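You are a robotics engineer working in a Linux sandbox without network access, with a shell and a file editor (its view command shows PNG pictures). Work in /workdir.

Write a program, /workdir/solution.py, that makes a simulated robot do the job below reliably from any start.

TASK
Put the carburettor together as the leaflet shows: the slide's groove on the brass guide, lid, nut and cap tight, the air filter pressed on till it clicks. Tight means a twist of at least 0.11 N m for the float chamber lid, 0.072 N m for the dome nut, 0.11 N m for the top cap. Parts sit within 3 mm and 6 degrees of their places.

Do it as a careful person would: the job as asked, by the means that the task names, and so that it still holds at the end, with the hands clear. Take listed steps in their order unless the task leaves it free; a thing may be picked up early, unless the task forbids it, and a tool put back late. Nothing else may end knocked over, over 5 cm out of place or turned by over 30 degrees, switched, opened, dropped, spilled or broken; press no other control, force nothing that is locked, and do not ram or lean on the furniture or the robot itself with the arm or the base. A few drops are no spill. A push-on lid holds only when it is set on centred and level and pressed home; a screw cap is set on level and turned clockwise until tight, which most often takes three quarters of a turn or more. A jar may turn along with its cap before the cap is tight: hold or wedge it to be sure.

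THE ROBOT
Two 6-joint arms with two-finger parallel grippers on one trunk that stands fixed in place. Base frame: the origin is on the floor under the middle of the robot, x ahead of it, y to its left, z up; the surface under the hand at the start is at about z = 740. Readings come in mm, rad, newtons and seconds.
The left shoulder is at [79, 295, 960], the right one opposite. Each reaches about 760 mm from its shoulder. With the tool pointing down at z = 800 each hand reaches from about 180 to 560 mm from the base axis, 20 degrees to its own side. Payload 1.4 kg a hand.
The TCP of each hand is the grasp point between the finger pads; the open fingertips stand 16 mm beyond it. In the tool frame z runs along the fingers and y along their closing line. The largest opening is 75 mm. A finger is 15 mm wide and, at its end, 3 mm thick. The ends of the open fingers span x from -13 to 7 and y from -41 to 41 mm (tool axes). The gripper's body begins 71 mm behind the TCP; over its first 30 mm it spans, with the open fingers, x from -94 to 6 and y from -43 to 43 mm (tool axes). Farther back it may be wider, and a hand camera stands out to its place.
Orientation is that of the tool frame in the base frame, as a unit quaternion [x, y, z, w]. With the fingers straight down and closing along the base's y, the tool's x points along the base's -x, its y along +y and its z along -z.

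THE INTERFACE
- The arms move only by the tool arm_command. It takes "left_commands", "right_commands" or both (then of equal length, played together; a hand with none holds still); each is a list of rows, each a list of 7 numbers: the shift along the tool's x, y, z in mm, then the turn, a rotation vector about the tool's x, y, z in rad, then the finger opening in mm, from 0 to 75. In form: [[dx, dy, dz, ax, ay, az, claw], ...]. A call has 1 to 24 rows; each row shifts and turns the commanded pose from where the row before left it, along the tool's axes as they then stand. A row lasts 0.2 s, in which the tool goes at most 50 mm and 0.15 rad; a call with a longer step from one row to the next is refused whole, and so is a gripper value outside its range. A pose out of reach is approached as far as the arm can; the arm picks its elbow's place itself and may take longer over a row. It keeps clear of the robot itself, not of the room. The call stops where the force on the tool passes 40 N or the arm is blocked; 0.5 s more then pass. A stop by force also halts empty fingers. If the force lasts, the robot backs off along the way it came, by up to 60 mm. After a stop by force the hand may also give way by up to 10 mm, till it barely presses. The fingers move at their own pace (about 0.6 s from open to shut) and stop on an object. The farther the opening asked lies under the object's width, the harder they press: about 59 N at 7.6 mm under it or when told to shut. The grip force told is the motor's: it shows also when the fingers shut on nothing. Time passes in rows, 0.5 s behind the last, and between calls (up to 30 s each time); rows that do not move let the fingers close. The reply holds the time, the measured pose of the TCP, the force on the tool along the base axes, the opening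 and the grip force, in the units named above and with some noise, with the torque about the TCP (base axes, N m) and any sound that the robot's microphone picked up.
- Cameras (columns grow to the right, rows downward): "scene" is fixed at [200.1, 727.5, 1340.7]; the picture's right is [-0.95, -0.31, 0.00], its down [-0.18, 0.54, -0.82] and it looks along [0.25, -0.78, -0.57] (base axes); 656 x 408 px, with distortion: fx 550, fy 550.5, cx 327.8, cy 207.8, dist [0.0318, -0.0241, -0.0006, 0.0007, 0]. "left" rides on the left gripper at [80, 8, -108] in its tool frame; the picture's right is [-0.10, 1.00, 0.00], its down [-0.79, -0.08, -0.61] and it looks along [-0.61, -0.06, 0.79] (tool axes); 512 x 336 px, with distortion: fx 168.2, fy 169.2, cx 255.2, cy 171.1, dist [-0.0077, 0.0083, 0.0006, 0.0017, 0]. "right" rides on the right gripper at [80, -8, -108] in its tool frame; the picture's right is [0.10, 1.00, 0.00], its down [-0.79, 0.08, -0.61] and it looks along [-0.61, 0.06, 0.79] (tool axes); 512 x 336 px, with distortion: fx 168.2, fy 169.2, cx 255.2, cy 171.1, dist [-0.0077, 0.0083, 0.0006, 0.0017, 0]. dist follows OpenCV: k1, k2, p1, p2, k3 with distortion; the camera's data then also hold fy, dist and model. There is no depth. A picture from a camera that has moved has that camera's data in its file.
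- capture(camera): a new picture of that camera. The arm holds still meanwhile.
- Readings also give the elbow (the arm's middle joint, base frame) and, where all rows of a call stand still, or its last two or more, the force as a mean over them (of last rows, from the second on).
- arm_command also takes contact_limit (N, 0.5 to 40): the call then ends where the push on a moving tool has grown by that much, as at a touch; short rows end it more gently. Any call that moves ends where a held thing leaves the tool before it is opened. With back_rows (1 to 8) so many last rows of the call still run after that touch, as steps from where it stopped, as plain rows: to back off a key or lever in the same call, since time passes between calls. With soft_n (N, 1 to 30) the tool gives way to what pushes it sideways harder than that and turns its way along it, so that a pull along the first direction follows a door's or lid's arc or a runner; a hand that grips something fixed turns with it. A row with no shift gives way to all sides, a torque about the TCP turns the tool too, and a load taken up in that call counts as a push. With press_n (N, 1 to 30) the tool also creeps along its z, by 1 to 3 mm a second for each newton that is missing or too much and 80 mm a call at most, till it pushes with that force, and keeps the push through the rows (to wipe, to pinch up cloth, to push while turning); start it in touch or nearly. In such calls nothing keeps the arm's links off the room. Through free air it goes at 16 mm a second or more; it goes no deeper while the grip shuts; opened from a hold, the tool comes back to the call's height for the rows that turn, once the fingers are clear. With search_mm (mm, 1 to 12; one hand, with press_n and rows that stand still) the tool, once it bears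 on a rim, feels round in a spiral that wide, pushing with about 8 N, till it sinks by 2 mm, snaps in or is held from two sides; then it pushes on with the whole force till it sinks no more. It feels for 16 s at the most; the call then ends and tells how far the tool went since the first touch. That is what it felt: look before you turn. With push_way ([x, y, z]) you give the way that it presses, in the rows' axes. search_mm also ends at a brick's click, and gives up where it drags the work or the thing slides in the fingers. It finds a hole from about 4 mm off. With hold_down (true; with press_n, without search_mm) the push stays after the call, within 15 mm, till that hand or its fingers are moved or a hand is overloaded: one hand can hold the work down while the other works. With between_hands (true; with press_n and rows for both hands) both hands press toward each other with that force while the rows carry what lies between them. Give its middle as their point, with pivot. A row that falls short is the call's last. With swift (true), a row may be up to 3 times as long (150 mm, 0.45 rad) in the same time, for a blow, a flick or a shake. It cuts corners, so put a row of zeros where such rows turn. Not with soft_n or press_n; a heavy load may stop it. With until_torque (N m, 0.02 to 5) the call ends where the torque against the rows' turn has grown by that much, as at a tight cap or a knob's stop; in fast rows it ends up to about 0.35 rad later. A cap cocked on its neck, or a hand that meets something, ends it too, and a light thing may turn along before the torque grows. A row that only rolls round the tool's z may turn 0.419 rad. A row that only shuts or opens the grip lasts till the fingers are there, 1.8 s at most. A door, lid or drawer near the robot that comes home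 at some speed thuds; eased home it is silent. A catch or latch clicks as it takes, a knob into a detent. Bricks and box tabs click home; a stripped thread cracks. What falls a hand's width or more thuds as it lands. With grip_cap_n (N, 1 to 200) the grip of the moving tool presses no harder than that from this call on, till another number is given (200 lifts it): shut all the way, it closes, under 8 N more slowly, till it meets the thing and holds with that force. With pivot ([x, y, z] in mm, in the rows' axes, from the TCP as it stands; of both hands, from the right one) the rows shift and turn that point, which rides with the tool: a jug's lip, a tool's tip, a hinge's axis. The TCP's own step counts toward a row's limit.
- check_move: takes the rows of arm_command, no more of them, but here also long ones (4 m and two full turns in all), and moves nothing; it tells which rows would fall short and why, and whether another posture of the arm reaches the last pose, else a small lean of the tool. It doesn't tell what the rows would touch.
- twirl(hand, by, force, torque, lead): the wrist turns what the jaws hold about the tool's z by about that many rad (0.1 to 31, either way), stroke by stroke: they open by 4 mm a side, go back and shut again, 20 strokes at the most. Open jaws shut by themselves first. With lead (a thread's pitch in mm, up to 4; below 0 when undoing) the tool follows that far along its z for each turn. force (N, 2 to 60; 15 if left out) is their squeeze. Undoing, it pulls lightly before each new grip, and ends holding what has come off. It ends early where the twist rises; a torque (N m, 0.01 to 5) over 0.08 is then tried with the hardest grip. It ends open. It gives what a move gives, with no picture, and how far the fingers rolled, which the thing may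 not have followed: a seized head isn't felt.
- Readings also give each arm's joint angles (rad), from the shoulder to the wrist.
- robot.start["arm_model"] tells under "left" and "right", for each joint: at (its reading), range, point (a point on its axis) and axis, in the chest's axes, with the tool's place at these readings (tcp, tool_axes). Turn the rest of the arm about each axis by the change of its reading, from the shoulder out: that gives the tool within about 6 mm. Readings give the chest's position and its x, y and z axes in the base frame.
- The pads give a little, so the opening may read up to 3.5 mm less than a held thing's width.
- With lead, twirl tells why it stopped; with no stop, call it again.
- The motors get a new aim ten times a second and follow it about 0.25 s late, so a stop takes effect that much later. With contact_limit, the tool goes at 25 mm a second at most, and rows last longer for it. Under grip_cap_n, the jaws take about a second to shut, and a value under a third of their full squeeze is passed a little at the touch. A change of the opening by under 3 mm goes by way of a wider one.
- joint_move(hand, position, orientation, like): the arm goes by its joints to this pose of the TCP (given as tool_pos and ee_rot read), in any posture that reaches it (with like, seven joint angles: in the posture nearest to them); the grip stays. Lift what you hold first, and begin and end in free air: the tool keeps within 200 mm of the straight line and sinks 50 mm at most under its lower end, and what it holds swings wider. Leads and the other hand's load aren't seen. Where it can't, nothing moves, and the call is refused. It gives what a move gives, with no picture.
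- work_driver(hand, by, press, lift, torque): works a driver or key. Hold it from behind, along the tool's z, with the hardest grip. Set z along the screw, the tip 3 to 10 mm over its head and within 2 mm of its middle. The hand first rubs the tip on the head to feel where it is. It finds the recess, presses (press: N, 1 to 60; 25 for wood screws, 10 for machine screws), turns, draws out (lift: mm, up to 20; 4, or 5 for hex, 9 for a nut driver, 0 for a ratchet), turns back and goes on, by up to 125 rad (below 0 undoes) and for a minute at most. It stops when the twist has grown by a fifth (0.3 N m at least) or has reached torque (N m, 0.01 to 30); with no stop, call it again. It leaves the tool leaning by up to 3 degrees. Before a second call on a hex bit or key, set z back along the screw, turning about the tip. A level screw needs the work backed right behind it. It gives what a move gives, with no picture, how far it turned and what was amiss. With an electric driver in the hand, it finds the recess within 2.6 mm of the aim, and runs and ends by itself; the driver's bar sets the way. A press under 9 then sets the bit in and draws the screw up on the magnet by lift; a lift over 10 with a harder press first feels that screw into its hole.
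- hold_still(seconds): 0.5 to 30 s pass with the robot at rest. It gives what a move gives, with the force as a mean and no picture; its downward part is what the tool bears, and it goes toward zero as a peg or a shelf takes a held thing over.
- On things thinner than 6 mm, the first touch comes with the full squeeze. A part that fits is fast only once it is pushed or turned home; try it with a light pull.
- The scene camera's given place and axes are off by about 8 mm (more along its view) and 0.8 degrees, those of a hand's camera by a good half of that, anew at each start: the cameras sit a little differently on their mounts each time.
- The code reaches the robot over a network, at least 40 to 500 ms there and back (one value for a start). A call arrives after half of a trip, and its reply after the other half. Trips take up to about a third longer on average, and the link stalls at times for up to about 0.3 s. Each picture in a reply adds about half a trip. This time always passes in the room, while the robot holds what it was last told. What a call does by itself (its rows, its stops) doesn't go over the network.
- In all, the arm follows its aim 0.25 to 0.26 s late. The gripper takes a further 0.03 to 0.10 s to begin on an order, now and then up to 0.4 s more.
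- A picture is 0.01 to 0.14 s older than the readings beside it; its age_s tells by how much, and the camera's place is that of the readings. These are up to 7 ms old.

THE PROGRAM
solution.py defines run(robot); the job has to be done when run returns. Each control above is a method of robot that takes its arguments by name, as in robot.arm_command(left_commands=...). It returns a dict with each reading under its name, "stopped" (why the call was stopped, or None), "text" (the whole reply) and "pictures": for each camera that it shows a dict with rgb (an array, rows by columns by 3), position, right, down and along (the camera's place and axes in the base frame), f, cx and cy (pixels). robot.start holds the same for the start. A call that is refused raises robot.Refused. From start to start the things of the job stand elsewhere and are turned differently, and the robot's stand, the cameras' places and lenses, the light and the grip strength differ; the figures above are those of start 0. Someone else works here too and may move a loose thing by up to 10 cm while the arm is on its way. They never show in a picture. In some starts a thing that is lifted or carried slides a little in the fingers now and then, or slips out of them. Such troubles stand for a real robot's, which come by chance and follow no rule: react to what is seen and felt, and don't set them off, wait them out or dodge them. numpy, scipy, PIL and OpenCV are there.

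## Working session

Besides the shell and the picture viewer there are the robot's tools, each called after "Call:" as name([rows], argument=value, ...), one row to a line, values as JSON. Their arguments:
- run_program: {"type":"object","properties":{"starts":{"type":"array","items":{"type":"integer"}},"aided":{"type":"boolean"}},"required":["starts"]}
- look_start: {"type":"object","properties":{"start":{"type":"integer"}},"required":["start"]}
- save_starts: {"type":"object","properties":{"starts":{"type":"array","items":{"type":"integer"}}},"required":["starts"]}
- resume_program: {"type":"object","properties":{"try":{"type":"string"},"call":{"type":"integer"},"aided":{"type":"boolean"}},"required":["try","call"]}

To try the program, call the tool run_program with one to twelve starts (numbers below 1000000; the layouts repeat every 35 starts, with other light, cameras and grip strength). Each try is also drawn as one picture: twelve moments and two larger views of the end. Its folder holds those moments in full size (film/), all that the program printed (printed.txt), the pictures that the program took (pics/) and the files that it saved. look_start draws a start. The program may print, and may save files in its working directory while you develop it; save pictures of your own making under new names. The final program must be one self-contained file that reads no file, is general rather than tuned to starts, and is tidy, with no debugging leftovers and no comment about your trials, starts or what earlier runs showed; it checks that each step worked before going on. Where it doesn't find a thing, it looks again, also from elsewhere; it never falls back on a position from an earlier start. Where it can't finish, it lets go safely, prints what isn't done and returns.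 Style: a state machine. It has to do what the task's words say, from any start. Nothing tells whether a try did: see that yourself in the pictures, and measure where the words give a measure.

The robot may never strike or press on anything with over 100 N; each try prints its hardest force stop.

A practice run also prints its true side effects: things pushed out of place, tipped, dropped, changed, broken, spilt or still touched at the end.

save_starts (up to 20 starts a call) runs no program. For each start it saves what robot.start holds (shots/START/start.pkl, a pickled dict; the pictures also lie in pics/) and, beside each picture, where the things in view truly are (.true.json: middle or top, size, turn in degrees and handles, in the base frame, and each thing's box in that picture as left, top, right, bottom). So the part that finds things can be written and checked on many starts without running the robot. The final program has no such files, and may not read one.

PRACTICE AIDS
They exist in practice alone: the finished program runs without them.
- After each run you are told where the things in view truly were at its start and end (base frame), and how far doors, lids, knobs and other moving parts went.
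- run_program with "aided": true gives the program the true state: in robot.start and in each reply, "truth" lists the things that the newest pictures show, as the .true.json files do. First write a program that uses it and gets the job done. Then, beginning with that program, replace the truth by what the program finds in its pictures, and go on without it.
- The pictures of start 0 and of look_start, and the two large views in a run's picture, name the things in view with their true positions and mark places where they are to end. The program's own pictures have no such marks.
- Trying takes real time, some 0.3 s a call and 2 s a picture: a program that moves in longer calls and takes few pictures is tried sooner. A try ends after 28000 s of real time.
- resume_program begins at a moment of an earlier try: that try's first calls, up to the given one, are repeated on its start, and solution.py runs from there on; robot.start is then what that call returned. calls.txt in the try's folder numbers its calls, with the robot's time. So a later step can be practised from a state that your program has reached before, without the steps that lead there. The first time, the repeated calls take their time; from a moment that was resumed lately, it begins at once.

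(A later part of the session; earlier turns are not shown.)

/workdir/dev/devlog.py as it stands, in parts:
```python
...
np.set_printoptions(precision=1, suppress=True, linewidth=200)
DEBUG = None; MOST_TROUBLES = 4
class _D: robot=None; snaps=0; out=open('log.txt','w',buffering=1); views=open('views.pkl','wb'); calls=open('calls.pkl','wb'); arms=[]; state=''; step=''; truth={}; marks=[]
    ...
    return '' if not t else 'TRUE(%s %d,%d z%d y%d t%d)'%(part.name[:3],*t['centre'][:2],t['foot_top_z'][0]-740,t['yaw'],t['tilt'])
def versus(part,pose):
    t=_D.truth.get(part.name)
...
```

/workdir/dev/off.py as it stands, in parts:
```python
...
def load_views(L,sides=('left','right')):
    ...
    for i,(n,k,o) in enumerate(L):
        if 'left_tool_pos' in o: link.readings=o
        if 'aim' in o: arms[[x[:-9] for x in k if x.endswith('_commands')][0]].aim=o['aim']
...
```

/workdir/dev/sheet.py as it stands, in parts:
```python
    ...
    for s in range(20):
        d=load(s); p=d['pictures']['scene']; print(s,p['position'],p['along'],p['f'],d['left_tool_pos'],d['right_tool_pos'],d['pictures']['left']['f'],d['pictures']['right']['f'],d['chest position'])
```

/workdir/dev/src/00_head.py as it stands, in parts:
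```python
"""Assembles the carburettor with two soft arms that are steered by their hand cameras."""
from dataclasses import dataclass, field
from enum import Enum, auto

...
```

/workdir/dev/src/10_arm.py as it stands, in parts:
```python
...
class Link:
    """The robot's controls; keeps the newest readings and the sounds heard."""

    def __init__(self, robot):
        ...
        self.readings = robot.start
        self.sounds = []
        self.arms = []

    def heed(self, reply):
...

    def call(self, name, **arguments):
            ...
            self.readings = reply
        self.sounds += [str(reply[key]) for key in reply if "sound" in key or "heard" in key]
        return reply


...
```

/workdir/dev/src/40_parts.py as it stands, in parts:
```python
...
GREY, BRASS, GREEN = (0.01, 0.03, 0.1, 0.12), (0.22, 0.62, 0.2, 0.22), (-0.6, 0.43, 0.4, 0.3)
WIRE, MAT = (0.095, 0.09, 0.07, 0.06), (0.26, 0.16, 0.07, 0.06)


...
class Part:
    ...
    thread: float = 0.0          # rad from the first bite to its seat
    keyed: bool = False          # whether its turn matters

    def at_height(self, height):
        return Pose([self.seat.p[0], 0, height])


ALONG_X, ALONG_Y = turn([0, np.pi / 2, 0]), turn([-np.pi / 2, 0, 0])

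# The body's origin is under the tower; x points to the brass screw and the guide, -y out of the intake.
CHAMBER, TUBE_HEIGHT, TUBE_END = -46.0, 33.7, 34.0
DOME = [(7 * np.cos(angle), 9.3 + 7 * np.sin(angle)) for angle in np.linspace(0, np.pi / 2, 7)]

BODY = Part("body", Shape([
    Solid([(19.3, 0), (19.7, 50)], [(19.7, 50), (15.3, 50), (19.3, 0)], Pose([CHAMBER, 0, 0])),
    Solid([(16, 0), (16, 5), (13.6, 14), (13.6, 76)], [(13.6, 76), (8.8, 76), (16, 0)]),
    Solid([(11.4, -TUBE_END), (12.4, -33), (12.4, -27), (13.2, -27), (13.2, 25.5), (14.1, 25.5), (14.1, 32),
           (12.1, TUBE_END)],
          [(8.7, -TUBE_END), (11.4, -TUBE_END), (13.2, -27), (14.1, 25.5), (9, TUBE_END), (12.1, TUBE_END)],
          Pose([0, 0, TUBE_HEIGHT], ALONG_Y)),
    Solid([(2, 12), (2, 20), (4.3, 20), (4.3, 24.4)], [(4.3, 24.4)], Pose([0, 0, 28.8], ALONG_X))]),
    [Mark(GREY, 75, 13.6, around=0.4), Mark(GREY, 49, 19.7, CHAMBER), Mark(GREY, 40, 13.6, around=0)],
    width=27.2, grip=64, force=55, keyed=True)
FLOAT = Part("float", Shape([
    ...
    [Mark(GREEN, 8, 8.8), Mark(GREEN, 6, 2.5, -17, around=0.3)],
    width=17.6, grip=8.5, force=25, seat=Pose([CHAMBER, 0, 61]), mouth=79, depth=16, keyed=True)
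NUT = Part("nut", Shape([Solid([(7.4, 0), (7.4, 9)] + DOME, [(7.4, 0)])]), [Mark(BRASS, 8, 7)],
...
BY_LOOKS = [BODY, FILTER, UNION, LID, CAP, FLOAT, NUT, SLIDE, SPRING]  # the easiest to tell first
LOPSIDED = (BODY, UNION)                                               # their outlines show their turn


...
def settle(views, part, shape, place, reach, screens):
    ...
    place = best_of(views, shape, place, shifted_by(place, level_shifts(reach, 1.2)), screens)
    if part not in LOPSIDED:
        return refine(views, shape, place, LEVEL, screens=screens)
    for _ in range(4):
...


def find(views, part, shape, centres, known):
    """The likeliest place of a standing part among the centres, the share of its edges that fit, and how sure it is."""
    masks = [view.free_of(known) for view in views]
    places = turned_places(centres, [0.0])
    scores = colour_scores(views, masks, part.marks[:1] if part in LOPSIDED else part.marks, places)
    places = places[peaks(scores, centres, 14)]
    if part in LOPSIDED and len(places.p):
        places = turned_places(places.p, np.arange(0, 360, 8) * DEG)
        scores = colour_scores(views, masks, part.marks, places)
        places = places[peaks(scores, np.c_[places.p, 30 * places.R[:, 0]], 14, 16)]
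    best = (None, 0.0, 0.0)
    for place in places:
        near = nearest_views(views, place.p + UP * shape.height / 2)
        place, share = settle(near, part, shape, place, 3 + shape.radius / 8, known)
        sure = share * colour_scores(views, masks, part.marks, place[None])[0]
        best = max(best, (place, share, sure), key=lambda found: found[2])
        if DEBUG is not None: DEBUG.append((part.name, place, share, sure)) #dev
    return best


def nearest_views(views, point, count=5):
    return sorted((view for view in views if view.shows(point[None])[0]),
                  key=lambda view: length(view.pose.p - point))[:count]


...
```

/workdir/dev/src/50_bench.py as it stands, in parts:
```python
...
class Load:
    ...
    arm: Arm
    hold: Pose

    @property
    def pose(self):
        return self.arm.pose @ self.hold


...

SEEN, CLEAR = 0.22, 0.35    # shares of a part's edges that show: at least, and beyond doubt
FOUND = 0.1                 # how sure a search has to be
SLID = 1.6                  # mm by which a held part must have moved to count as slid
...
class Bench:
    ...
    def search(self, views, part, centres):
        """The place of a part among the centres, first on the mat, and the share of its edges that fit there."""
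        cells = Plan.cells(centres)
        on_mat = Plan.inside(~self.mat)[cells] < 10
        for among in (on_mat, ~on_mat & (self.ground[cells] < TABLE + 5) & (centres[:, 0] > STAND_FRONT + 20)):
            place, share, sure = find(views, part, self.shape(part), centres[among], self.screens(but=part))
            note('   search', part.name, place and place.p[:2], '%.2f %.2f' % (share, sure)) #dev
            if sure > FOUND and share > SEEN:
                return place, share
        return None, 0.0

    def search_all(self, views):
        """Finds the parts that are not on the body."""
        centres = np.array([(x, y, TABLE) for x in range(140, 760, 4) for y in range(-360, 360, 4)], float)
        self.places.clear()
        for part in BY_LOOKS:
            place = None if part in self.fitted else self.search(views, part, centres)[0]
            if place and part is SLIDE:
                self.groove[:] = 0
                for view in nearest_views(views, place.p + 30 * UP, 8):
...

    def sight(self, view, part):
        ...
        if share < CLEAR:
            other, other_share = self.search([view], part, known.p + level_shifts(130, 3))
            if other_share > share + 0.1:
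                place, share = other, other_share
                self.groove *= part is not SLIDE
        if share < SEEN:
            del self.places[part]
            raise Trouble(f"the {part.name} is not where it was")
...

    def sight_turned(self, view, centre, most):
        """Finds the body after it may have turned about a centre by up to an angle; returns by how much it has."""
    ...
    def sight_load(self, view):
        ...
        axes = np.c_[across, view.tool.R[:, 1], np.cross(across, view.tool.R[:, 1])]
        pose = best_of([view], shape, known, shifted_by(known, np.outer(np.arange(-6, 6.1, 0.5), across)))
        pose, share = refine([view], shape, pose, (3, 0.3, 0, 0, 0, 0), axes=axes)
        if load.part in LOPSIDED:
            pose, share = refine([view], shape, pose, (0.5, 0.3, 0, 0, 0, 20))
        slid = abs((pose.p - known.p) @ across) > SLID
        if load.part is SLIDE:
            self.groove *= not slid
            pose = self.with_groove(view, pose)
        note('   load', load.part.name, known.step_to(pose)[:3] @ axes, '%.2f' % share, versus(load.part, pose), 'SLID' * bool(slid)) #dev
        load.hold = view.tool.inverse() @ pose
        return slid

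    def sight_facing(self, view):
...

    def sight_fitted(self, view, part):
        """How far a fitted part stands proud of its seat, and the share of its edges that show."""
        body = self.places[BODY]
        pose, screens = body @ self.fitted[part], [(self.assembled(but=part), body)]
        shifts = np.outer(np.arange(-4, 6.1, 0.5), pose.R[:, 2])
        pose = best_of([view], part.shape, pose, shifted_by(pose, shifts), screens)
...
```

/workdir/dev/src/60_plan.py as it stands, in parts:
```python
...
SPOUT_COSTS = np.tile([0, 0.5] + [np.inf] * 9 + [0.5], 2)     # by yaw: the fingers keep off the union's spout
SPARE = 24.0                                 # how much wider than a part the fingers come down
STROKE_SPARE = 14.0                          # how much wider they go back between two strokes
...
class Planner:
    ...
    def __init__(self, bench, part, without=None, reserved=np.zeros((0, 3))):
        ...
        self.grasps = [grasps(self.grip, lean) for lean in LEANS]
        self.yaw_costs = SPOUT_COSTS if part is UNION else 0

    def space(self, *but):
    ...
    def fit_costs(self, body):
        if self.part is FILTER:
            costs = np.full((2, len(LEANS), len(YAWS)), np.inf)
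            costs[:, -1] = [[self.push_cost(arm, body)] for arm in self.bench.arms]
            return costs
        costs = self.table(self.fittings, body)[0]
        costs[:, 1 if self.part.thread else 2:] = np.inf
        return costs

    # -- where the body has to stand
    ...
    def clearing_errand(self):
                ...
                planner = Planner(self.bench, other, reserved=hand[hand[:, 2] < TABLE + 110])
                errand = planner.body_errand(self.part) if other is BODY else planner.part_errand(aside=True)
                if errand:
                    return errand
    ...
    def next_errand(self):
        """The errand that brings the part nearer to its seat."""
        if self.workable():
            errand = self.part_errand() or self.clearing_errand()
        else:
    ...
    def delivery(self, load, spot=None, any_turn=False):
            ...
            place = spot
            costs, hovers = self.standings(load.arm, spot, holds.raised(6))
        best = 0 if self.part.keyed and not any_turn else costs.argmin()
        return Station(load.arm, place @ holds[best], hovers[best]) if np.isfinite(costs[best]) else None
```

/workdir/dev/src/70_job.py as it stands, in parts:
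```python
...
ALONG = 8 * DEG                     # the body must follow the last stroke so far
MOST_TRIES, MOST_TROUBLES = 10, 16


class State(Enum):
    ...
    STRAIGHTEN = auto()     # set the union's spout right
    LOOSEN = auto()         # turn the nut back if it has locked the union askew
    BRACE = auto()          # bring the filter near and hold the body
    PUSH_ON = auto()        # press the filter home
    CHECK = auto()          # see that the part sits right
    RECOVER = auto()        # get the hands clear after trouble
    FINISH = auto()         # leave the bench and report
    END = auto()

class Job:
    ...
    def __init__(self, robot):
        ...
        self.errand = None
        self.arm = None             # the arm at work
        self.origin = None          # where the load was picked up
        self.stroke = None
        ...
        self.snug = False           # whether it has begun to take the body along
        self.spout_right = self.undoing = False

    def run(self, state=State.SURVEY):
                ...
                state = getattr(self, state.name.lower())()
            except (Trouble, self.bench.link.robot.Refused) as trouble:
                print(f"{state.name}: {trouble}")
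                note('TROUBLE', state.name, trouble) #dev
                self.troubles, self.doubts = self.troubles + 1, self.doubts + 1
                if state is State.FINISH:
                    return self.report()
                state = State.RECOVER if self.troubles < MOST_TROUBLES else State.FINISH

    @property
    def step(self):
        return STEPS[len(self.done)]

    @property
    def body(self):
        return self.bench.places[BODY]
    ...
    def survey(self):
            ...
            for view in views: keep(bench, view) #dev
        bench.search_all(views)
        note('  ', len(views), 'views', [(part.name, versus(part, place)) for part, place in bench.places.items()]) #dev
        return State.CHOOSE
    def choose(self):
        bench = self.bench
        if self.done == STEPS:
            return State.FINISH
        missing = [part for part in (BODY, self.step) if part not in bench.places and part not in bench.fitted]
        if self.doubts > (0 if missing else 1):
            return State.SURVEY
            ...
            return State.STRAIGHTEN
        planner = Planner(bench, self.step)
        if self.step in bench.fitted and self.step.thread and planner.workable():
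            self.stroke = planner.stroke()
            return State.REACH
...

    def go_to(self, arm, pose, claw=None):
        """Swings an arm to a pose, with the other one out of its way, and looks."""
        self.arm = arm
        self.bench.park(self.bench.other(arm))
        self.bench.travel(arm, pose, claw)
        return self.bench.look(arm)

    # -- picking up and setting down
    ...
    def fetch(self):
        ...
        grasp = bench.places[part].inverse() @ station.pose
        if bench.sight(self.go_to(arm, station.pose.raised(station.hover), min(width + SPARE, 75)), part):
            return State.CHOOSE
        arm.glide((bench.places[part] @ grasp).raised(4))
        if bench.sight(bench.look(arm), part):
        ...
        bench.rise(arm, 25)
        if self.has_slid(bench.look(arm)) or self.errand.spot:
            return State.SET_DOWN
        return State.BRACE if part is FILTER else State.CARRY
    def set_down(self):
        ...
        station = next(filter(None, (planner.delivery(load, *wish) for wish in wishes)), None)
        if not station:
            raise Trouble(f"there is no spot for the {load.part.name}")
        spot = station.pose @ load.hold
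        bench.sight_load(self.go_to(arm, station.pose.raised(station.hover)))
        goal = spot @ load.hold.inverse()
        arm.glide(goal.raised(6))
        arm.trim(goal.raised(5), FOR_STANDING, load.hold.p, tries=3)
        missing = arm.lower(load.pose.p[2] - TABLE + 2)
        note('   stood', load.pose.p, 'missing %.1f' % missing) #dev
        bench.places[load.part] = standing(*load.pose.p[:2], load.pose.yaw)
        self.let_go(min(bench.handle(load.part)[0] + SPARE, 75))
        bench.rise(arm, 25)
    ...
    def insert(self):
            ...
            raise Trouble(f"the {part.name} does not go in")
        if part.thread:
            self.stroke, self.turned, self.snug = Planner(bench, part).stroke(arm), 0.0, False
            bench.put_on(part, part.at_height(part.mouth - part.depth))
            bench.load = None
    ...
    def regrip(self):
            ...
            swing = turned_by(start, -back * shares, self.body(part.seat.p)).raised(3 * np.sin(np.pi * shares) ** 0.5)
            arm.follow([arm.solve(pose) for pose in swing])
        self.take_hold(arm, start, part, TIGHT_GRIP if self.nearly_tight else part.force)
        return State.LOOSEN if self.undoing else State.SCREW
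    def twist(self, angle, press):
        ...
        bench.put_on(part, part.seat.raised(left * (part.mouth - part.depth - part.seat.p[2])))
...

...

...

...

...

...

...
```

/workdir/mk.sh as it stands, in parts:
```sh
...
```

```bash
cd /workdir/dev; cp -r src src_036; cat ed.py; cat > e1.py <<'E'
from ed import sub
# ---- link
sub('10_arm', '''        self.sounds = []
        self.arms = []
''', '''        self.clicked = False        # whether a catch has been heard to take, and not to let go since
        self.arms = []
''',
'''keeps the newest readings and the sounds heard.''', '''keeps the newest readings and listens.''',
'''        self.sounds += [str(reply[key]) for key in reply if "sound" in key or "heard" in key]
''', '''        for sound in re.findall("snap|click|pop", str(reply.get("heard"))):
            self.clicked = sound != "pop"
''')
sub('00_head', '''from dataclasses import dataclass, field
''', '''import re
from dataclasses import dataclass, field
''')
# ---- parts
sub('40_parts', '''    keyed: bool = False          # whether its turn matters

    def at_height(self, height):
        return Pose([self.seat.p[0], 0, height])
''', '''    keyed: bool = False          # whether its turn matters
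    lopsided: bool = False       # whether its outline shows its turn
    twin: "Part" = None          # the same part toppled, or standing again
    righted: Pose = None         # of a toppled part: the frame that is set upright to stand it up

    def at_height(self, height):
        return Pose([self.seat.p[0], 0, height])

    def may_topple(self, tilt, middle, mark):
        """Gives the part its twin, which lies with its top toward x and is gripped at its middle."""
        def resting(angle):
            R = turn([0, angle, 0])
            return Pose([-middle * np.sin(angle), 0, -(self.shape.skin @ R[2]).min()], R)

        pose = resting(tilt)
        height = pose(middle * UP)[2]
        self.twin = Part("toppled " + self.name, Shape([solid.moved(pose) for solid in self.shape.solids]),
                         [Mark(self.marks[0].colour, height, mark, around=0.3)], self.width, height, self.force,
                         keyed=True, lopsided=True, twin=self, righted=pose @ resting(tilt - RIGHTING).inverse())
''',
'''WIRE, MAT = (0.095, 0.09, 0.07, 0.06), (0.26, 0.16, 0.07, 0.06)
''', '''WIRE = (0.095, 0.09, 0.07, 0.06)
RIGHTING = 75 * DEG              # the hand swings a toppled part up so far; the rest it falls by itself
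''',
'''    width=27.2, grip=64, force=55, keyed=True)''', '''    width=27.2, grip=64, force=55, keyed=True, lopsided=True)''',
'''mouth=79, depth=16, keyed=True)''', '''mouth=79, depth=16, keyed=True, lopsided=True)''',
'''LOPSIDED = (BODY, UNION)                                               # their outlines show their turn
''', '''HIDDEN = (FLOAT, SLIDE)                                                # out of sight once they are home

FLOAT.may_topple(90 * DEG, 13, 13)
LID.may_topple(130 * DEG, 9.4, 15)
NUT.may_topple(90 * DEG, 8, 7)
SLIDE.may_topple(90 * DEG, 15, 9)
SPRING.may_topple(90 * DEG, 15, 7)
CAP.may_topple(127 * DEG, 5, 12)
FILTER.may_topple(90 * DEG, 18, 14)
''',
'''    if part not in LOPSIDED:
''', '''    if not part.lopsided:
''',
'''    masks = [view.free_of(known) for view in views]
    places = turned_places(centres, [0.0])
    scores = colour_scores(views, masks, part.marks[:1] if part in LOPSIDED else part.marks, places)
    places = places[peaks(scores, centres, 14)]
    if part in LOPSIDED and len(places.p):
        places''', '''    best = (None, 0.0, 0.0)
    if not len(centres):
        return best
    masks = [view.free_of(known) for view in views]
    places = turned_places(centres, [0.0])
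    scores = colour_scores(views, masks, part.marks[:1] if part.lopsided else part.marks, places)
    places = places[peaks(scores, centres, 14)]
    if part.righted and len(places.p):
        places = turned_places(places.p[:4], np.arange(0, 360, 15) * DEG)
        totals = [edge_totals(nearest_views(views, place.p, 3), shape, place, shifted_by(place, level_shifts(7, 1.4)),
                              known).max() for place in places]
        places = places[np.argsort(totals)[-8:]]
    elif part.lopsided and len(places.p):
        places''',
'''    best = (None, 0.0, 0.0)
    for place in places:
        near = nearest_views(views, place.p + UP * shape.height / 2)
        place, share = settle(near, part, shape, place, 3 + shape.radius / 8, known)
''', '''    for place in places:
        near = nearest_views(views, place.p + UP * shape.height / 2)
        place, share = settle(near, part, shape, place, 7 if part.righted else 3 + shape.radius / 8, known)
''')
# ---- bench
sub('50_bench', '''    hold: Pose

''', '''    hold: Pose
    unsure: bool = False        # whether it has slid in the fingers or has been lying

''',
'''SEEN, CLEAR = 0.22, 0.35    # shares of a part's edges that show: at least, and beyond doubt
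''', '''SEEN, CLEAR, SURE = 0.22, 0.35, 0.5     # shares of a part's edges that show: at least, clearly and beyond doubt
''',
'''        """The place of a part among the centres, first on the mat, and the share of its edges that fit there."""
        cells = Plan.cells(centres)
        on_mat = Plan.inside(~self.mat)[cells] < 10
        for among in (on_mat, ~on_mat & (self.ground[cells] < TABLE + 5) & (centres[:, 0] > STAND_FRONT + 20)):
            place, share, sure = find(views, part, self.shape(part), centres[among], self.screens(but=part))
            note('   search', part.name, place and place.p[:2], '%.2f %.2f' % (share, sure)) #dev
            if sure > FOUND and share > SEEN:
                return place, share
        return None, 0.0
''', '''        """Looks for a part among the centres, first on the mat.

        Returns the part or its twin, whichever is there, its place and the share of its edges that fit."""
        cells, best = Plan.cells(centres), (part, None, 0.0)
        on_mat = Plan.inside(~self.mat)[cells] < 10
        for among in (on_mat, ~on_mat & (self.ground[cells] < TABLE + 5) & (centres[:, 0] > STAND_FRONT + 20)):
            for kind in sorted(filter(None, (part, part.twin)), key=lambda kind: bool(kind.righted)):
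                place, share, sure = find(views, kind, self.shape(kind), centres[among], self.screens(but=part))
                note('   search', kind.name, place and place.p[:2], '%.2f %.2f' % (share, sure)) #dev
                if sure > FOUND and share > max(SEEN, best[2] + 0.05):
                    best = (kind, place, share)
                if best[2] > SURE:
                    return best
            if best[2] > CLEAR:
                break
        return best
''',
'''    def search_all(self, views):
        """Finds the parts that are not on the body."""
''', '''    def search_all(self, views, last):
        """Finds the parts that are not on the body; the last one put on it may have fallen off."""
''',
'''        for part in BY_LOOKS:
            place = None if part in self.fitted else self.search(views, part, centres)[0]
            if place and part is SLIDE:
''', '''        for part in [part for part in BY_LOOKS if part not in self.fitted] + [last] * (last in self.fitted):
            part, place, share = self.search(views, part, centres)
            if last in self.fitted and last in (part, part.twin):
                if share < CLEAR + 0.05:
                    break
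                self.take_off(last)
            if place and part is SLIDE:
''',
'''            other, other_share = self.search([view], part, known.p + level_shifts(130, 3))
            if other_share > share + 0.1:
                place, share = other, other_share
                self.groove *= part is not SLIDE
        if share < SEEN:
''', '''            if self.trace(view, part, share + 0.1):
                place, share = self.places.get(part), CLEAR
            if not place:
                return True
        if share < SEEN:
''',
'''    def sight_turned(self''', '''    def trace(self, view, part, least):
        """Looks round a part's place for it; returns whether it shows by more than a least share."""
        kind, place, share = self.search([view], part, self.places[part].p + level_shifts(130, 3))
        if share > least:
            del self.places[part]
            self.places[kind] = place
            self.groove *= kind is not SLIDE
        return share > least

    def watch(self, view, but):
        """Follows the things near the hand that have been moved; returns whether there are any."""
        moved = False
        for part, known in list(self.places.items()):
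            shape, screens = self.shape(part), self.screens(but=part)
            if part is not but and length((known.p - view.tool.p)[:2]) < 170:
                in_sight = len(seen_edges(view, shape, known, screens)[0])
                if in_sight > 0.7 * len(shape.edges(known.inverse()(view.pose.p))[0]):
                    share = settle([view], part, shape, known, 4, screens)[1]
                    if share < SEEN and self.trace(view, part, CLEAR + 0.05):
                        note('   WATCH moved', part.name, share) #dev
                        moved = moved or part not in self.places or length(self.places[part].p - known.p) > 8
        return moved

    def sight_turned(self''',
'''        pose = best_of([view], shape, known, shifted_by(known, np.outer(np.arange(-6, 6.1, 0.5), across)))
        pose, share = refine([view], shape, pose, (3, 0.3, 0, 0, 0, 0), axes=axes)
        if load.part in LOPSIDED:
            pose, share = refine([view], shape, pose, (0.5, 0.3, 0, 0, 0, 20))
        slid = abs((pose.p - known.p) @ across) > SLID
        if load.part is SLIDE:
''', '''        shifts = np.arange(-7, 7.1, 0.5)
        poses = shifted_by(known, np.outer(shifts, across))
        totals = edge_totals([view], shape, known, poses)
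        pose, share = refine([view], shape, poses[totals.argmax()], (3, 0.3, 0, 0, 0, 0), axes=axes)
        slid = (abs((pose.p - known.p) @ across) > SLID and share > SEEN
                and totals.max() > 1.3 * totals[np.abs(shifts) <= 1].max())
        if not slid:
            pose, share = refine([view], shape, known, (0.1, 0.3, 0, 0, 0, 0), axes=axes, reaches=(1, 1))
        if load.part.lopsided:
            pose, share = refine([view], shape, pose, (0.5, 0.3, 0, 0, 0, 20))
        if load.part is SLIDE:
''',
'''        load.hold = view.tool.inverse() @ pose
        return slid
''', '''        load.hold, load.unsure = view.tool.inverse() @ pose, load.unsure or slid
        return slid
''',
'''    def sight_fitted(self, view, part):
        """How far a fitted part stands proud of its seat, and the share of its edges that show."""
        body = self.places[BODY]
        pose, screens = body @ self.fitted[part], [(self.assembled(but=part), body)]
''', '''    def sight_fitted(self, view, part, pose):
        """How far a part near a pose on the body stands proud of its seat, and the share of its edges that show."""
        body = self.places[BODY]
        pose, screens = body @ pose, [(self.assembled(but=part), body)]
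''')
# ---- planner
sub('60_plan', '''SPARE = 24.0 ''', '''LYING_COSTS = np.tile([0] + [np.inf] * 11, 2)                 # and they take a toppled part across its axis
SPARE = 24.0 ''',
'''        self.yaw_costs = SPOUT_COSTS if part is UNION else 0
''', '''        self.yaw_costs = SPOUT_COSTS if part is UNION else LYING_COSTS if part.righted else 0
''',
'''        if self.part is FILTER:
            costs = np.full((2, len(LEANS), len(YAWS)), np.inf)
            costs[:, -1] = [[self.push_cost(arm, body)] for arm in self.bench.arms]
            return costs
        costs = self.table(self.fittings, body)[0]
        costs[:, 1 if self.part.thread else 2:] = np.inf
        return costs
''', '''        """What fitting costs with each grasp; a toppled part needs one that leaves room to swing it up."""
        costs = np.full((2, len(LEANS), len(YAWS)), np.inf)
        if self.part.righted:
            costs[:, LEANS.argmin(), 0] = costs[:, LEANS.argmax(), len(YAWS) // 2] = 0
        elif self.part is FILTER:
            costs[:, -1] = [[self.push_cost(arm, body)] for arm in self.bench.arms]
        else:
            leans = 1 if self.part.thread else 2
            costs[:, :leans] = self.table(self.fittings, body)[0][:, :leans]
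        return costs
''',
'''        if self.workable():
            errand = self.part_errand()''', '''        if self.part.righted or self.workable():
            errand = self.part_errand()''',
'''                errand = planner.body_errand(self.part) if other is BODY else planner.part_errand(aside=True)
''', '''                step = self.part.twin if self.part.righted else self.part
                errand = planner.body_errand(step) if other is BODY else planner.part_errand(aside=True)
''',
'''            costs, hovers = self.standings(load.arm, spot, holds.raised(6))
''', '''            costs, hovers = self.standings(load.arm, spot, holds.raised(6))
            if self.relief.gap(spot.raised(3)(self.bench.shape(self.part).skin), Relief.TIGHT) < 0:
                return None
''')
E
python e1.py; grep -n "MAT\b\|LOPSIDED\|sounds" src/*.py | grep -v "^src/70"
```

```text
import sys
def sub(f,*pairs):
    p='/workdir/dev/src/'+f+'.py' if f[0].isdigit() else '/workdir/dev/'+f; s=open(p).read()
    for a,b in zip(pairs[::2],pairs[1::2]):
        if s.count(a)!=1: print('MISMATCH',s.count(a),f,repr(a[:70])); continue
        s=s.replace(a,b)
    open(p,'w').write(s)
```

```bash
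cd /workdir/dev; cat > e2.py <<'E'
from ed import sub
sub('50_bench', '''        for among in (on_mat, ~on_mat & (self.ground[cells] < TABLE + 5) & (centres[:, 0] > STAND_FRONT + 20)):
''', '''        beside = ~on_mat & (self.ground[cells] < TABLE + 5) & (centres[:, 0] > STAND_FRONT + 20)
        for among, margin in ((on_mat, 0.05), (beside, 0.15)):
''', 'best[2] + 0.05):', 'best[2] + margin):',
'shifts = np.outer(np.arange(-4, 6.1, 0.5), pose.R[:, 2])', 'shifts = np.outer(np.arange(-4, 10.1, 0.5), pose.R[:, 2])')
sub('70_job', '''MOST_TRIES, MOST_TROUBLES = 10, 16
''', '''SPOUT_LEAD = 1 * DEG                # by which the nut's last stroke takes the union along
PUSHES = (4, 7, 10, 12.5)           # N on the filter
MOST_TRIES, MOST_TROUBLES = 10, 12
''',
'''    LOOSEN = auto()         # turn the nut back if it has locked the union askew
''', '''    LOOSEN = auto()         # turn back a part that is cocked or has locked the union askew
''',
'''    CHECK = auto() ''', '''    RELEASE = auto()        # let go of filter and body
    CHECK = auto() ''',
'''    FINISH = auto()         # leave the bench and report
''', '''    FINISH = auto()         # leave the bench
''',
'''        self.arm = None             # the arm at work
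''', '''        self.arm = self.bench.arms[0]       # the arm at work
''',
'''        self.spout_right = self.undoing = False
''', '''        self.undo_to = None         # how far it has to be turned back
        self.spout_right = False
        self.searched = False       # whether the bench has been looked over since the part was put on
''',
'''            except (Trouble, self.bench.link.robot.Refused) as trouble:
''', '''            except Exception as trouble:
                if not isinstance(trouble, Trouble): traceback.print_exc(file=_D.out) #dev
''',
'''                if state is State.FINISH:
                    return self.report()
                state = State.RECOVER if self.troubles < MOST_TROUBLES else State.FINISH
''', '''                if state is State.FINISH:
                    break
                state = State.RECOVER if self.troubles < MOST_TROUBLES + 3 else State.FINISH
        missing = [part.name for part in STEPS if part not in self.done]
        print("Not fitted: " + ", ".join(missing) if missing else "The carburettor is put together.")
''',
'''        bench.search_all(views)
''', '''        bench.search_all(views, self.step)
        self.searched = True
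''',
'''        if self.done == STEPS:
            return State.FINISH
        missing = [part for part in (BODY, self.step) if part not in bench.places and part not in bench.fitted]
''', '''        if self.done == STEPS or self.troubles >= MOST_TROUBLES:
            return State.FINISH
        part = self.step.twin if self.step.twin in bench.places else self.step
        missing = [thing for thing in (BODY, part) if thing not in bench.places and thing not in bench.fitted]
''',
'''        planner = Planner(bench, self.step)
        if self.step in bench.fitted and self.step.thread and planner.workable():
''', '''        if part in bench.fitted and not part.thread:
            return State.CHECK
        planner = Planner(bench, part)
        if part in bench.fitted and planner.workable():
''',
'''        if bench.sight(self.go_to(arm, station.pose.raised(station.hover), min(width + SPARE, 75)), part):
            return State.CHOOSE
''', '''        view = self.go_to(arm, station.pose.raised(station.hover), min(width + SPARE, 75))
        if bench.sight(view, part) or bench.watch(view, part):
            return State.CHOOSE
''',
'''        if self.has_slid(bench.look(arm)) or self.errand.spot:
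''', '''        if part.righted and not self.errand.spot:
            bench.load = Load(part.twin, arm, bench.load.hold @ part.righted, unsure=True)
        if bench.load.unsure or self.has_slid(bench.look(arm)) or self.errand.spot:
''',
'''        spot = station.pose @ load.hold
        bench.sight_load(self.go_to(arm, station.pose.raised(station.hover)))
        goal = spot @ load.hold.inverse()
        arm.glide(goal.raised(6))
        arm.trim(goal.raised(5), FOR_STANDING, load.hold.p, tries=3)
        missing = arm.lower(load.pose.p[2] - TABLE + 2)
        note('   stood', load.pose.p, 'missing %.1f' % missing) #dev
        bench.places[load.part] = standing(*load.pose.p[:2], load.pose.yaw)
''', '''        spot, view = station.pose(load.hold.p), self.go_to(arm, station.pose.raised(station.hover))
        if bench.watch(view, None):
            return State.SET_DOWN
        if not load.unsure:
            bench.sight_load(view)
        goal, doubt = station.pose.shifted(spot - station.pose(load.hold.p)), 7 * load.unsure
        arm.glide(goal.raised(6 + doubt))
        arm.trim(goal.raised(5 + doubt), FOR_STANDING, load.hold.p, tries=3)
        arm.lower(load.pose.p[2] - TABLE + 2 + doubt / 2)
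        note('   stood', load.pose.p) #dev
        bench.places[load.part] = standing(*load.pose.p[:2], load.pose.yaw)
        bench.groove *= not (load.unsure and load.part is SLIDE)
''',
'''        if part.thread:
            self.stroke, self.turned, self.snug = Planner(bench, part).stroke(arm), 0.0, False
''', '''        self.searched = False
        if part.thread:
            self.stroke, self.turned = Planner(bench, part).stroke(arm), 0.0
            self.snug, self.spout_right, self.undo_to = False, False, None
''',
'''    @property
    def spout_due(self):''', '''    @property
    def undoing(self):
        return self.undo_to is not None

    @property
    def spout_due(self):''',
'''            arm.follow([arm.solve(pose) for pose in swing])
''', '''            arm.follow([arm.solve(pose) for pose in swing[arm.room(arm.postures(swing)) > 0.01]])
''',
'''*bench.sight_fitted(view, part), op''', '''*bench.sight_fitted(view, part, bench.fitted[part]), op''',
'''        if self.turned > part.thread + 2 * np.pi:
            raise Trouble(f"the {part.name} does not get tight")
''', '''        if self.turned > part.thread + 4 * np.pi:
            self.undo_to = self.turned - part.thread - LAST_STROKE
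            raise Trouble(f"the {part.name} does not get tight")
''',
'''        self.twist(min(self.stroke.span, LAST_STROKE), LOOSE_PRESS)
        self.undoing = self.turned > self.step.thread - 20 * DEG
        self.snug = False
        self.bench.rise(self.stroke.arm)
        return State.CHOOSE

    def spout_error(self, arm):
        """By how much the union is turned off its seat; if its spout is hidden, the hand looks from elsewhere."""
        for swing in (0, 40, -80):
            pose = arm.pose.turned_about(self.body(UNION.seat.p), UP * swing * DEG).raised(25)
            if swing and np.isfinite(arm.effort(pose)):
                self.bench.travel(arm, pose)
            view = self.bench.look(arm)
            self.bench.sight(view, BODY)
            angle = self.bench.sight_spout(view)
''', '''        part, before = self.step, self.turned
        self.twist(min(self.stroke.span, LAST_STROKE), LOOSE_PRESS)
        self.snug = False
        if self.undo_to < self.turned < before - ALONG:
            return State.REGRIP
        self.bench.rise(self.stroke.arm)
        if self.turned <= self.undo_to:
            self.undo_to = None
            if not part.thread > self.turned > 0:
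                self.fit_anew(part.at_height(part.mouth - part.depth))
        return State.CHOOSE

    def spout_error(self):
        """By how much the union is turned off its seat."""
        for view in self.views_of(UNION):
            angle = self.bench.sight_spout(view)
''',
'''        if not station:
            self.errand = Planner(bench, BODY).body_errand(UNION)
            return State.FETCH
        arm, known = station.arm, bench.fitted[UNION].yaw
        self.arm = arm
        bench.park(bench.other(arm))
        bench.travel(arm, station.pose.raised(station.hover), UNION.width + STROKE_SPARE)
        grasp = (self.body @ bench.fitted[UNION]).inverse() @ station.pose
        angle = self.spout_error(arm)
        self.spout_right = abs(angle) < 2.5 * DEG
''', '''        if not station:
            self.errand = Planner(bench, BODY).body_errand(UNION)
            if not self.errand:
                raise Trouble("no hand reaches the union")
            return State.FETCH
        arm, known = station.arm, bench.fitted[UNION].yaw
        self.swing_to(arm, station.pose.raised(station.hover), UNION.width + STROKE_SPARE)
        grasp = (self.body @ bench.fitted[UNION]).inverse() @ station.pose
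        angle = self.spout_error() - SPOUT_LEAD
        self.spout_right = abs(angle) < (2 + 0.2 * self.tries) * DEG
''',
'''    def go_to(self, arm, pose, claw=None):
        """Swings an arm to a pose, with the other one out of its way, and looks."""
        self.arm = arm
        self.bench.park(self.bench.other(arm))
        self.bench.travel(arm, pose, claw)
        return self.bench.look(arm)
''', '''    def swing_to(self, arm, pose, claw=None):
        """Swings an arm to a pose, with the other one out of its way."""
        self.arm = arm
        self.bench.park(self.bench.other(arm))
        self.bench.travel(arm, pose, claw)

    def go_to(self, arm, pose, claw=None):
        self.swing_to(arm, pose, claw)
        return self.bench.look(arm)

    def views_of(self, part):
        """Pictures of a part on the body, one after the other, each from another side."""
        bench, seat = self.bench, self.body(part.seat.p)
        if length((self.arm.pose.p - seat)[:2]) > 120:
            over = [*seat[:2], TABLE + bench.assembly.height + 35]
            stations = [(arm, Pose(over, tool_axes(heading(seat - arm.base)))) for arm in bench.arms]
            self.swing_to(*min(stations, key=lambda station: station[0].effort(station[1])))
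        bench.rise(self.arm)
        start = self.arm.pose
        for swing in (0, 40, -40, 80, -80):
            pose = start.turned_about(seat, UP * swing * DEG).raised(25)
            if swing == 0 or np.isfinite(self.arm.effort(pose)):
                view = self.go_to(self.arm, pose) if swing else bench.look(self.arm)
                bench.sight(view, BODY)
                yield view
''',
'''        holder = bench.other(pusher)
        view = self.go_to(pusher, self.push_pose(PUSH_GAP, 40))
''', '''        holder, bench.link.clicked = bench.other(pusher), False
        view = self.go_to(pusher, self.push_pose(PUSH_GAP, 40))
''',
'''            if self.press_home(pusher, holder):
                break
            pusher.glide(self.push_pose(PUSH_GAP, height), 4, free=False)
        else:
            raise Trouble("the filter does not click")
        bench.put_on(FILTER, FILTER.seat)
        self.let_go(66)
''', '''            self.press_home(pusher, holder)
            if bench.link.clicked:
                return State.RELEASE
            pusher.glide(self.push_pose(PUSH_GAP, height), 4, free=False)
        raise Trouble("the filter does not click")

    def release(self):
        bench, pusher = self.bench, self.bench.load.arm
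        holder, self.searched = bench.other(pusher), False
        bench.put_on(FILTER, FILTER.seat)
        self.let_go(66)
''',
'''        """Presses filter and body together, harder and harder; returns whether they clicked."""
''', '''        """Presses filter and body together, harder and harder till they click."""
''',
'''
        def ramp(forces):
            play_together({arm: [q + arm.lead(q, 0) + arm.strain(q, way * force, point) for force in forces]
                           for arm, (q, way) in postures.items()})

        for force in range(5, 26, 5):
            clicked = any("snap" in sound or "click" in sound for sound in link.sounds)
            ramp(np.linspace(force - 4, force, 5))
            note('   press', force, (self.body @ FILTER.seat).inverse()(self.bench.load.pose.p), link.sounds, pusher.reading('ft_force')) #dev
            if clicked:
                break
''', '''        for most in PUSHES:
            if link.clicked:
                break
            forces = np.linspace(most - 3, most, 5)
            play_together({arm: [q + arm.lead(q, 0) + arm.strain(q, way * force, point) for force in forces]
                           for arm, (q, way) in postures.items()})
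            note('   press', most, (self.body @ FILTER.seat).inverse()(self.bench.load.pose.p), pusher.reading('ft_force')) #dev
''',
'''        return any("snap" in sound or "click" in sound for sound in link.sounds)
''', '')
s=open('src/70_job.py').read()
s=s[:s.index('    def check(self):')]+'''    def fit_anew(self, pose):
        """Counts the part, which is at a pose on the body, among those that are still to be fetched."""
        self.bench.take_off(self.step)
        self.bench.places[self.step] = self.body @ pose

    def check(self):
        bench, part = self.bench, self.step
        pose = part.at_height(part.mouth - part.depth) if part in HIDDEN else bench.fitted[part]
        for view in self.views_of(part):
            proud, share = bench.sight_fitted(view, part, pose)
            note('   CHECKED', part.name, 'proud %.1f share %.2f' % (proud, share), truly(part), truly(BODY)) #dev
            if share > SEEN or part in HIDDEN:
                break
        else:
            if not self.searched:
                return State.SURVEY
            print(f"the {part.name} is hard to see, but it is nowhere else on the bench")
        if part is FILTER and not bench.link.clicked:
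            bench.take_off(FILTER)
            raise Trouble("the filter has come off again")
        if part.thread and self.turned < part.thread - np.pi and proud > 2:
            self.undo_to = -LAST_STROKE
        elif part is NUT and abs(self.spout_error()) > 4.5 * DEG:
            self.spout_right, self.undo_to = False, min(self.turned, part.thread) - 20 * DEG
        elif part.depth and not part.thread and proud > 4 and share > CLEAR:
            self.fit_anew(Pose(part.seat.p + proud * UP, pose.R))
        else:
            self.done.append(part)
            self.tries = self.doubts = 0
        return State.CHOOSE

    def recover(self):
        bench, load = self.bench, self.bench.load
        if load and load.part is FILTER and bench.link.clicked:
            return State.RELEASE
        if load and not load.arm.holds(bench.handle(load.part)[0]):
            print(f"the {load.part.name} has slipped out")
            load.arm.burden, bench.load = 0.0, None
            load = None
        for arm in bench.arms:
            arm.unbend()
        if load:
            load.arm.glide(load.arm.pose.shifted(20 * load.pose.R[:, 2]), 4, free=False)
        for arm in bench.arms:
            if not load or arm is not load.arm:
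                arm.relax()
                arm.grip(min(arm.opening + STROKE_SPARE, 75) if arm.claw == 0 else arm.claw)
            bench.rise(arm)
        if load:
            self.errand.spot, load.unsure = None, True
            return State.SET_DOWN
        return State.CHOOSE

    def finish(self):
        bench = self.bench
        if bench.load:
            bench.load.arm.lower(bench.load.pose.p[2] - TABLE)
            self.let_go(75)
        for arm in bench.arms:
            if arm.claw == 0:
                arm.grip(min(arm.opening + STROKE_SPARE, 75))
            bench.rise(arm)
        for arm in bench.arms:
            bench.park(arm)
        return State.END


def run(robot):
    Job(robot).run()
'''
open('src/70_job.py','w').write(s)
E
python e2.py; cd ..; ./mk.sh; grep -h CHECKED runs/036*/log.txt | awk '{print $4,$6,$8}' | sort | awk '{a[$1]=a[$1]" "$2"/"$3} END{for(k in a)print k,a[k]}'
```

```text
union  -0.1/0.59 -0.3/0.81 0.1/0.51 0.2/0.59 0.3/0.85 0.6/0.60
cap  -0.1/0.55 -0.1/0.60 -0.1/0.64 -0.4/0.65 0.4/0.66
nut  0.6/0.51 0.6/0.68 1.7/0.55 2.2/0.81 2.3/0.76 2.9/0.52
lid  0.1/0.57 0.6/0.59 0.7/0.67 0.7/0.70 0.8/0.66 0.8/0.67
spring  -0.7/0.49 -1.9/0.46 0.5/0.18 0.5/0.49 1.2/0.37 2.7/0.41
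filter  0.4/0.40 1.2/0.39
slide  0.0/0.00 0.0/0.00 0.0/0.00 0.0/0.00 0.0/0.00 0.0/0.00
float  0.0/0.00 0.0/0.00 0.0/0.00 0.0/0.00 0.0/0.00 0.0/0.00
```

```bash
cd /workdir/dev; cat > e3.py <<'E'
from ed import sub
sub('70_job', '''            self.undo_to = self.turned - part.thread - LAST_STROKE
''', '''            self.turned, self.undo_to = part.thread, -LAST_STROKE
''',
'''        if self.turned <= self.undo_to:
            self.undo_to = None
            if not part.thread > self.turned > 0:
                self.fit_anew(part.at_height(part.mouth - part.depth))
''', '''        self.undo_to, self.undone = None, self.undone + 1
        if self.turned < 0:
            self.fit_anew(part.at_height(part.mouth - part.depth))
''',
'''        self.undo_to = None         # how far it has to be turned back
''', '''        self.undo_to = None         # how far it has to be turned back
        self.undone = 0             # how often it has been
''',
'''        back = wrap(start.yaw - arm.pose.yaw - 1) + 1
        if back > ALONG:
            shares = np.linspace(1, 0, int(back / 0.11) + 2)[1:]
''', '''        usual = -1 if self.undoing else 1
        back = wrap(start.yaw - arm.pose.yaw - usual) + usual
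        if abs(back) > ALONG:
            shares = np.linspace(1, 0, int(abs(back) / 0.11) + 2)[1:]
''',
'''        elif part is NUT and abs(self.spout_error()) > 4.5 * DEG:
''', '''        elif part is NUT and abs(self.spout_error()) > min(4.5 + self.undone, 5.5) * DEG:
''',
'''            self.tries = self.doubts = 0
        return State.CHOOSE

    def recover''', '''            self.tries = self.doubts = self.undone = 0
        return State.CHOOSE

    def recover''',
'''        if self.done == STEPS or self.troubles >= MOST_TROUBLES:
''', '''        if self.done == STEPS or self.troubles >= MOST_TROUBLES or self.undone > 3:
''')
E
python e3.py; cat > t31.py <<'E'
from off import *
import off
N=[]
for run in sys.argv[1:]:
    last=None; n=0; t0=time.time()
    for r in records(run):
        first=r['state']!=last; last=r['state']
        if not first or r['state'] not in('FETCH','SET_DOWN'): continue
        v=view_of(run,r); B=bench_of(r,v); before=dict(B.places); log=[]
        off.note=lambda *a: log.append(a); n+=1
        if B.watch(v,None) or log:
            ch=[(p.name,P.p[:2].round(),r['truth'].get(p.name.split()[-1],{}).get('centre')) for p,P in B.places.items() if p not in before or length(P.p-before[p].p)>8]
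            print(run,r['n'],r['state'],r['step'],[a[1]+' '+a[3] for a in log if 'search' in a[0]],ch)
    print(run,n,'%.0f s'%(time.time()-t0))
E
python t31.py 036_start0 036_start2 036_start3 036_start5 036_start12 2>&1 | cut -c1-230
```

```text
036_start0 571 FETCH cap ['cap 0.54 0.35'] [('cap', array([354.,  90.]), [348.0, 90.0, 754.0])]
036_start0 819 SET_DOWN filter ['body 0.10 0.05', 'body 0.00 0.00'] []
036_start0 834 FETCH filter ['filter 0.19 0.08', 'toppled filter 0.23 0.14', 'filter 0.00 0.00', 'toppled filter 0.00 0.00'] []
036_start0 20 5 s
036_start2 25 3 s
036_start3 353 FETCH union ['cap 0.23 0.06', 'toppled cap 0.20 0.12', 'cap 0.00 0.00', 'toppled cap 0.00 0.00'] []
036_start3 677 FETCH cap ['cap 0.66 0.42'] [('cap', array([ 333., -107.]), [330.0, -109.0, 754.0])]
036_start3 26 3 s
036_start5 18 1 s
036_start12 7 1 s
```

```bash
cd /workdir/dev; cat > devtest.py <<'E'

def _drive(job, state):
    while state not in (State.CHOOSE, State.END):
        entered(job, state)
        try: state = getattr(job, state.name.lower())()
        except Exception as t:
            note('TROUBLE', state.name, repr(t)); traceback.print_exc(file=_D.out) if not isinstance(t, Trouble) else 0
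            job.troubles += 1
            if job.troubles > 8: raise
            state = State.RECOVER
def topple_test(job):
    bench = job.bench; _drive(job, State.SURVEY); parts = [CAP, SPRING, SLIDE, NUT, FLOAT, FILTER, LID]
    for part in parts:
        if part not in bench.places: continue
        pl = Planner(bench, part); picks, hovers = pl.picks(); picks[:, [0, 1, 3]] = np.inf
        if np.isinf(picks.min()) or not pl.free_spots(): note('cannot topple', part.name); continue
        job.errand = pl.errand(picks, hovers, pl.free_spots()[0]); lean = np.unravel_index(picks.argmin(), picks.shape)[1]
        if part is SLIDE: part.keyed = False
        try:
            entered(job, State.FETCH); st = job.fetch()
        except Trouble as t: st = State.RECOVER
        SLIDE.keyed = True
        if st is State.SET_DOWN:
            L = bench.load; ax = L.hold.R.T @ [0, 1, 0]; R = turn(ax * (-72 if lean == 2 else 75) * DEG)
            L.hold = L.hold @ Pose(-(R @ [0, 0, 15]) * [1, 1, 0] + UP * (12 - (part.shape.skin @ R[2]).min()), R).inverse(); L.unsure = True
        _drive(job, st); note('DROPPED', truly(part), [p.name for p in bench.places if p.righted])
    for again in range(2):
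        _drive(job, State.SURVEY)
        note('FOUND', [(p.name, P.p[:2].round(), round(P.yaw / DEG)) for p, P in bench.places.items() if p.righted], [p.name for p in parts if p not in bench.places and p.twin not in bench.places])
        for part in parts:
            for _ in range(4):
                if part.twin not in bench.places: break
                try: job.errand = Planner(bench, part.twin).next_errand()
                except Trouble as t: note('NO ERRAND', t); break
                note('   errand', job.errand.part.name, job.errand.grasp.arm.side, 'lean %.0f' % (180 - job.errand.grasp.pose.tilt / DEG), job.errand.spot and job.errand.spot.p)
                _drive(job, State.FETCH); note('RIGHTED?', truly(part))
    job.finish()
_loosen = Job.loosen
def _lo(self):
    globals()['SPOUT_LEAD'] = 1 * DEG; return _loosen(self)
Job.loosen = _lo
_run = Job.run
def _r(self, state=State.SURVEY):
    mode = MODES.get(tuple(np.round(_D.robot.start['left_tool_pos'][:2], -0).tolist()) if not RESUME else 0)
    for k, m in MODES.items():
        if not RESUME and length(np.r_[_D.robot.start['left_tool_pos'], _D.robot.start['right_tool_pos']] - k) < 2: mode = m
    if mode: print('mode', mode)
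    if mode == 'topple': return topple_test(self)
    if mode == 'loosen': globals()['SPOUT_LEAD'] = -8 * DEG
    return _run(self, state)
Job.run = _r
E
cat > modes.py <<'E'
import pickle,sys
M={}
for a in sys.argv[1:]:
    m,ss=a.split(':')
    for s in ss.split(','):
        S=pickle.load(open('/workdir/shots/%s/start.pkl'%s,'rb')); M[tuple(S['left_tool_pos'])+tuple(S['right_tool_pos'])]=m
print('MODES =',M)
E
cat > ../mk.sh <<'E'
#!/bin/bash
# mk.sh [checkpoint] [mode:starts ...]: development build
cd /workdir; cat dev/src/*.py dev/devlog.py dev/devtest.py > solution.py; echo "RESUME = '$1'" >> solution.py; shift; python dev/modes.py "$@" >> solution.py; python -m py_compile solution.py && rm -rf __pycache__
E
sed -i "s/^def versus(part,pose):/def versus(part,pose):\n    if part.righted:\n        t=_D.truth.get(part.twin.name); return t and 'vs(%.0f %.0f tilt %d yaw %d mine %d)'%(*(pose.p[:2]-t['centre'][:2]),t['tilt'],t['yaw'],pose.yaw\/DEG)/; s/MOST_TROUBLES = 4/MOST_TROUBLES = 6/" devlog.py
cd ..; ./mk.sh '' topple:1,9,13,16 loosen:4,6; tail -1 solution.py | cut -c1-200
cd dev; cat > t32.py <<'E'
from off import *
# dry run of righting errands: every toppled part at several places and yaws
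for s in (1,9):
    B=bench_for(s); B.groove=np.zeros(180)
    for part in (SPRING,NUT,FLOAT,CAP,FILTER):
        keep=B.places.pop(part); out=[]
        for yaw in range(0,360,45):
            B.places[part.twin]=standing(*keep.p[:2],yaw*DEG)
            try: e=Planner(B,part.twin).next_errand()
            except Trouble as t: out.append('NONE'); continue
            if e.spot or e.part is not part.twin: out.append('via' if e.part is part.twin else 'clr'); continue
            hold=hold_of(part.twin,e.grasp.pose,B.places[part.twin])@part.twin.righted; L=Load(part,e.grasp.arm,hold); P=B.places.pop(part.twin); pl=Planner(B,part)
            st=next(filter(None,(pl.delivery(L,sp,True) for sp in [P,*pl.free_spots()])),None)
            out.append('%.0f>%s'%(180-e.grasp.pose.tilt/DEG,st and '%.0f'%(180-st.pose.tilt/DEG)))
        B.places.pop(part.twin,0); B.places[part]=keep
        print(s,part.name,keep.p[:2].round(),out)
E
time python t32.py
```

```text
MODES = {(307.2, 139.7, 977.6, 307.6, -139.7, 980.6): 'topple', (268.9, 60.4, 975.5, 332.0, -215.5, 975.1): 'topple', (306.0, 374.5, 972.0, 303.8, -256.5, 974.3): 'topple', (272.7, 444.4, 974.0, 292.5
1 spring [369. -65.] ['via', '20>55', '20>55', '20>55', '50>25', '20>55', 'via', '20>55']
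1 nut [424.   6.] ['via', '20>55', 'via', '20>55', '50>25', '20>55', '50>25', 'via']
1 float [455. 164.] ['via', 'via', 'via', '50>25', 'via', '20>55', '20>55', 'via']
1 cap [ 327. -205.] ['20>55', '20>55', '20>55', '20>55', 'via', 'via', 'via', 'via']
1 filter [257. 164.] ['20>55', '20>55', '20>55', 'via', 'via', 'via', '20>55', '20>55']
9 spring [ 603. -128.] ['clr', 'via', 'NONE', '50>25', 'clr', '50>25', 'NONE', 'via']
9 nut [416.  22.] ['via', '20>55', '50>25', '20>55', '50>25', '20>55', 'via', '20>55']
9 float [436. -57.] ['clr', 'via', '50>25', '20>55', '50>25', 'via', 'via', 'via']
9 cap [ 614. -232.] ['clr', 'NONE', 'NONE', '50>25', '50>25', 'NONE', 'NONE', 'clr']
9 filter [567. -22.] ['clr', 'clr', '50>25', '50>25', '50>25', 'clr', 'clr', 'clr']
real	0m36.365s
user	0m35.728s
sys	0m0.199s
```

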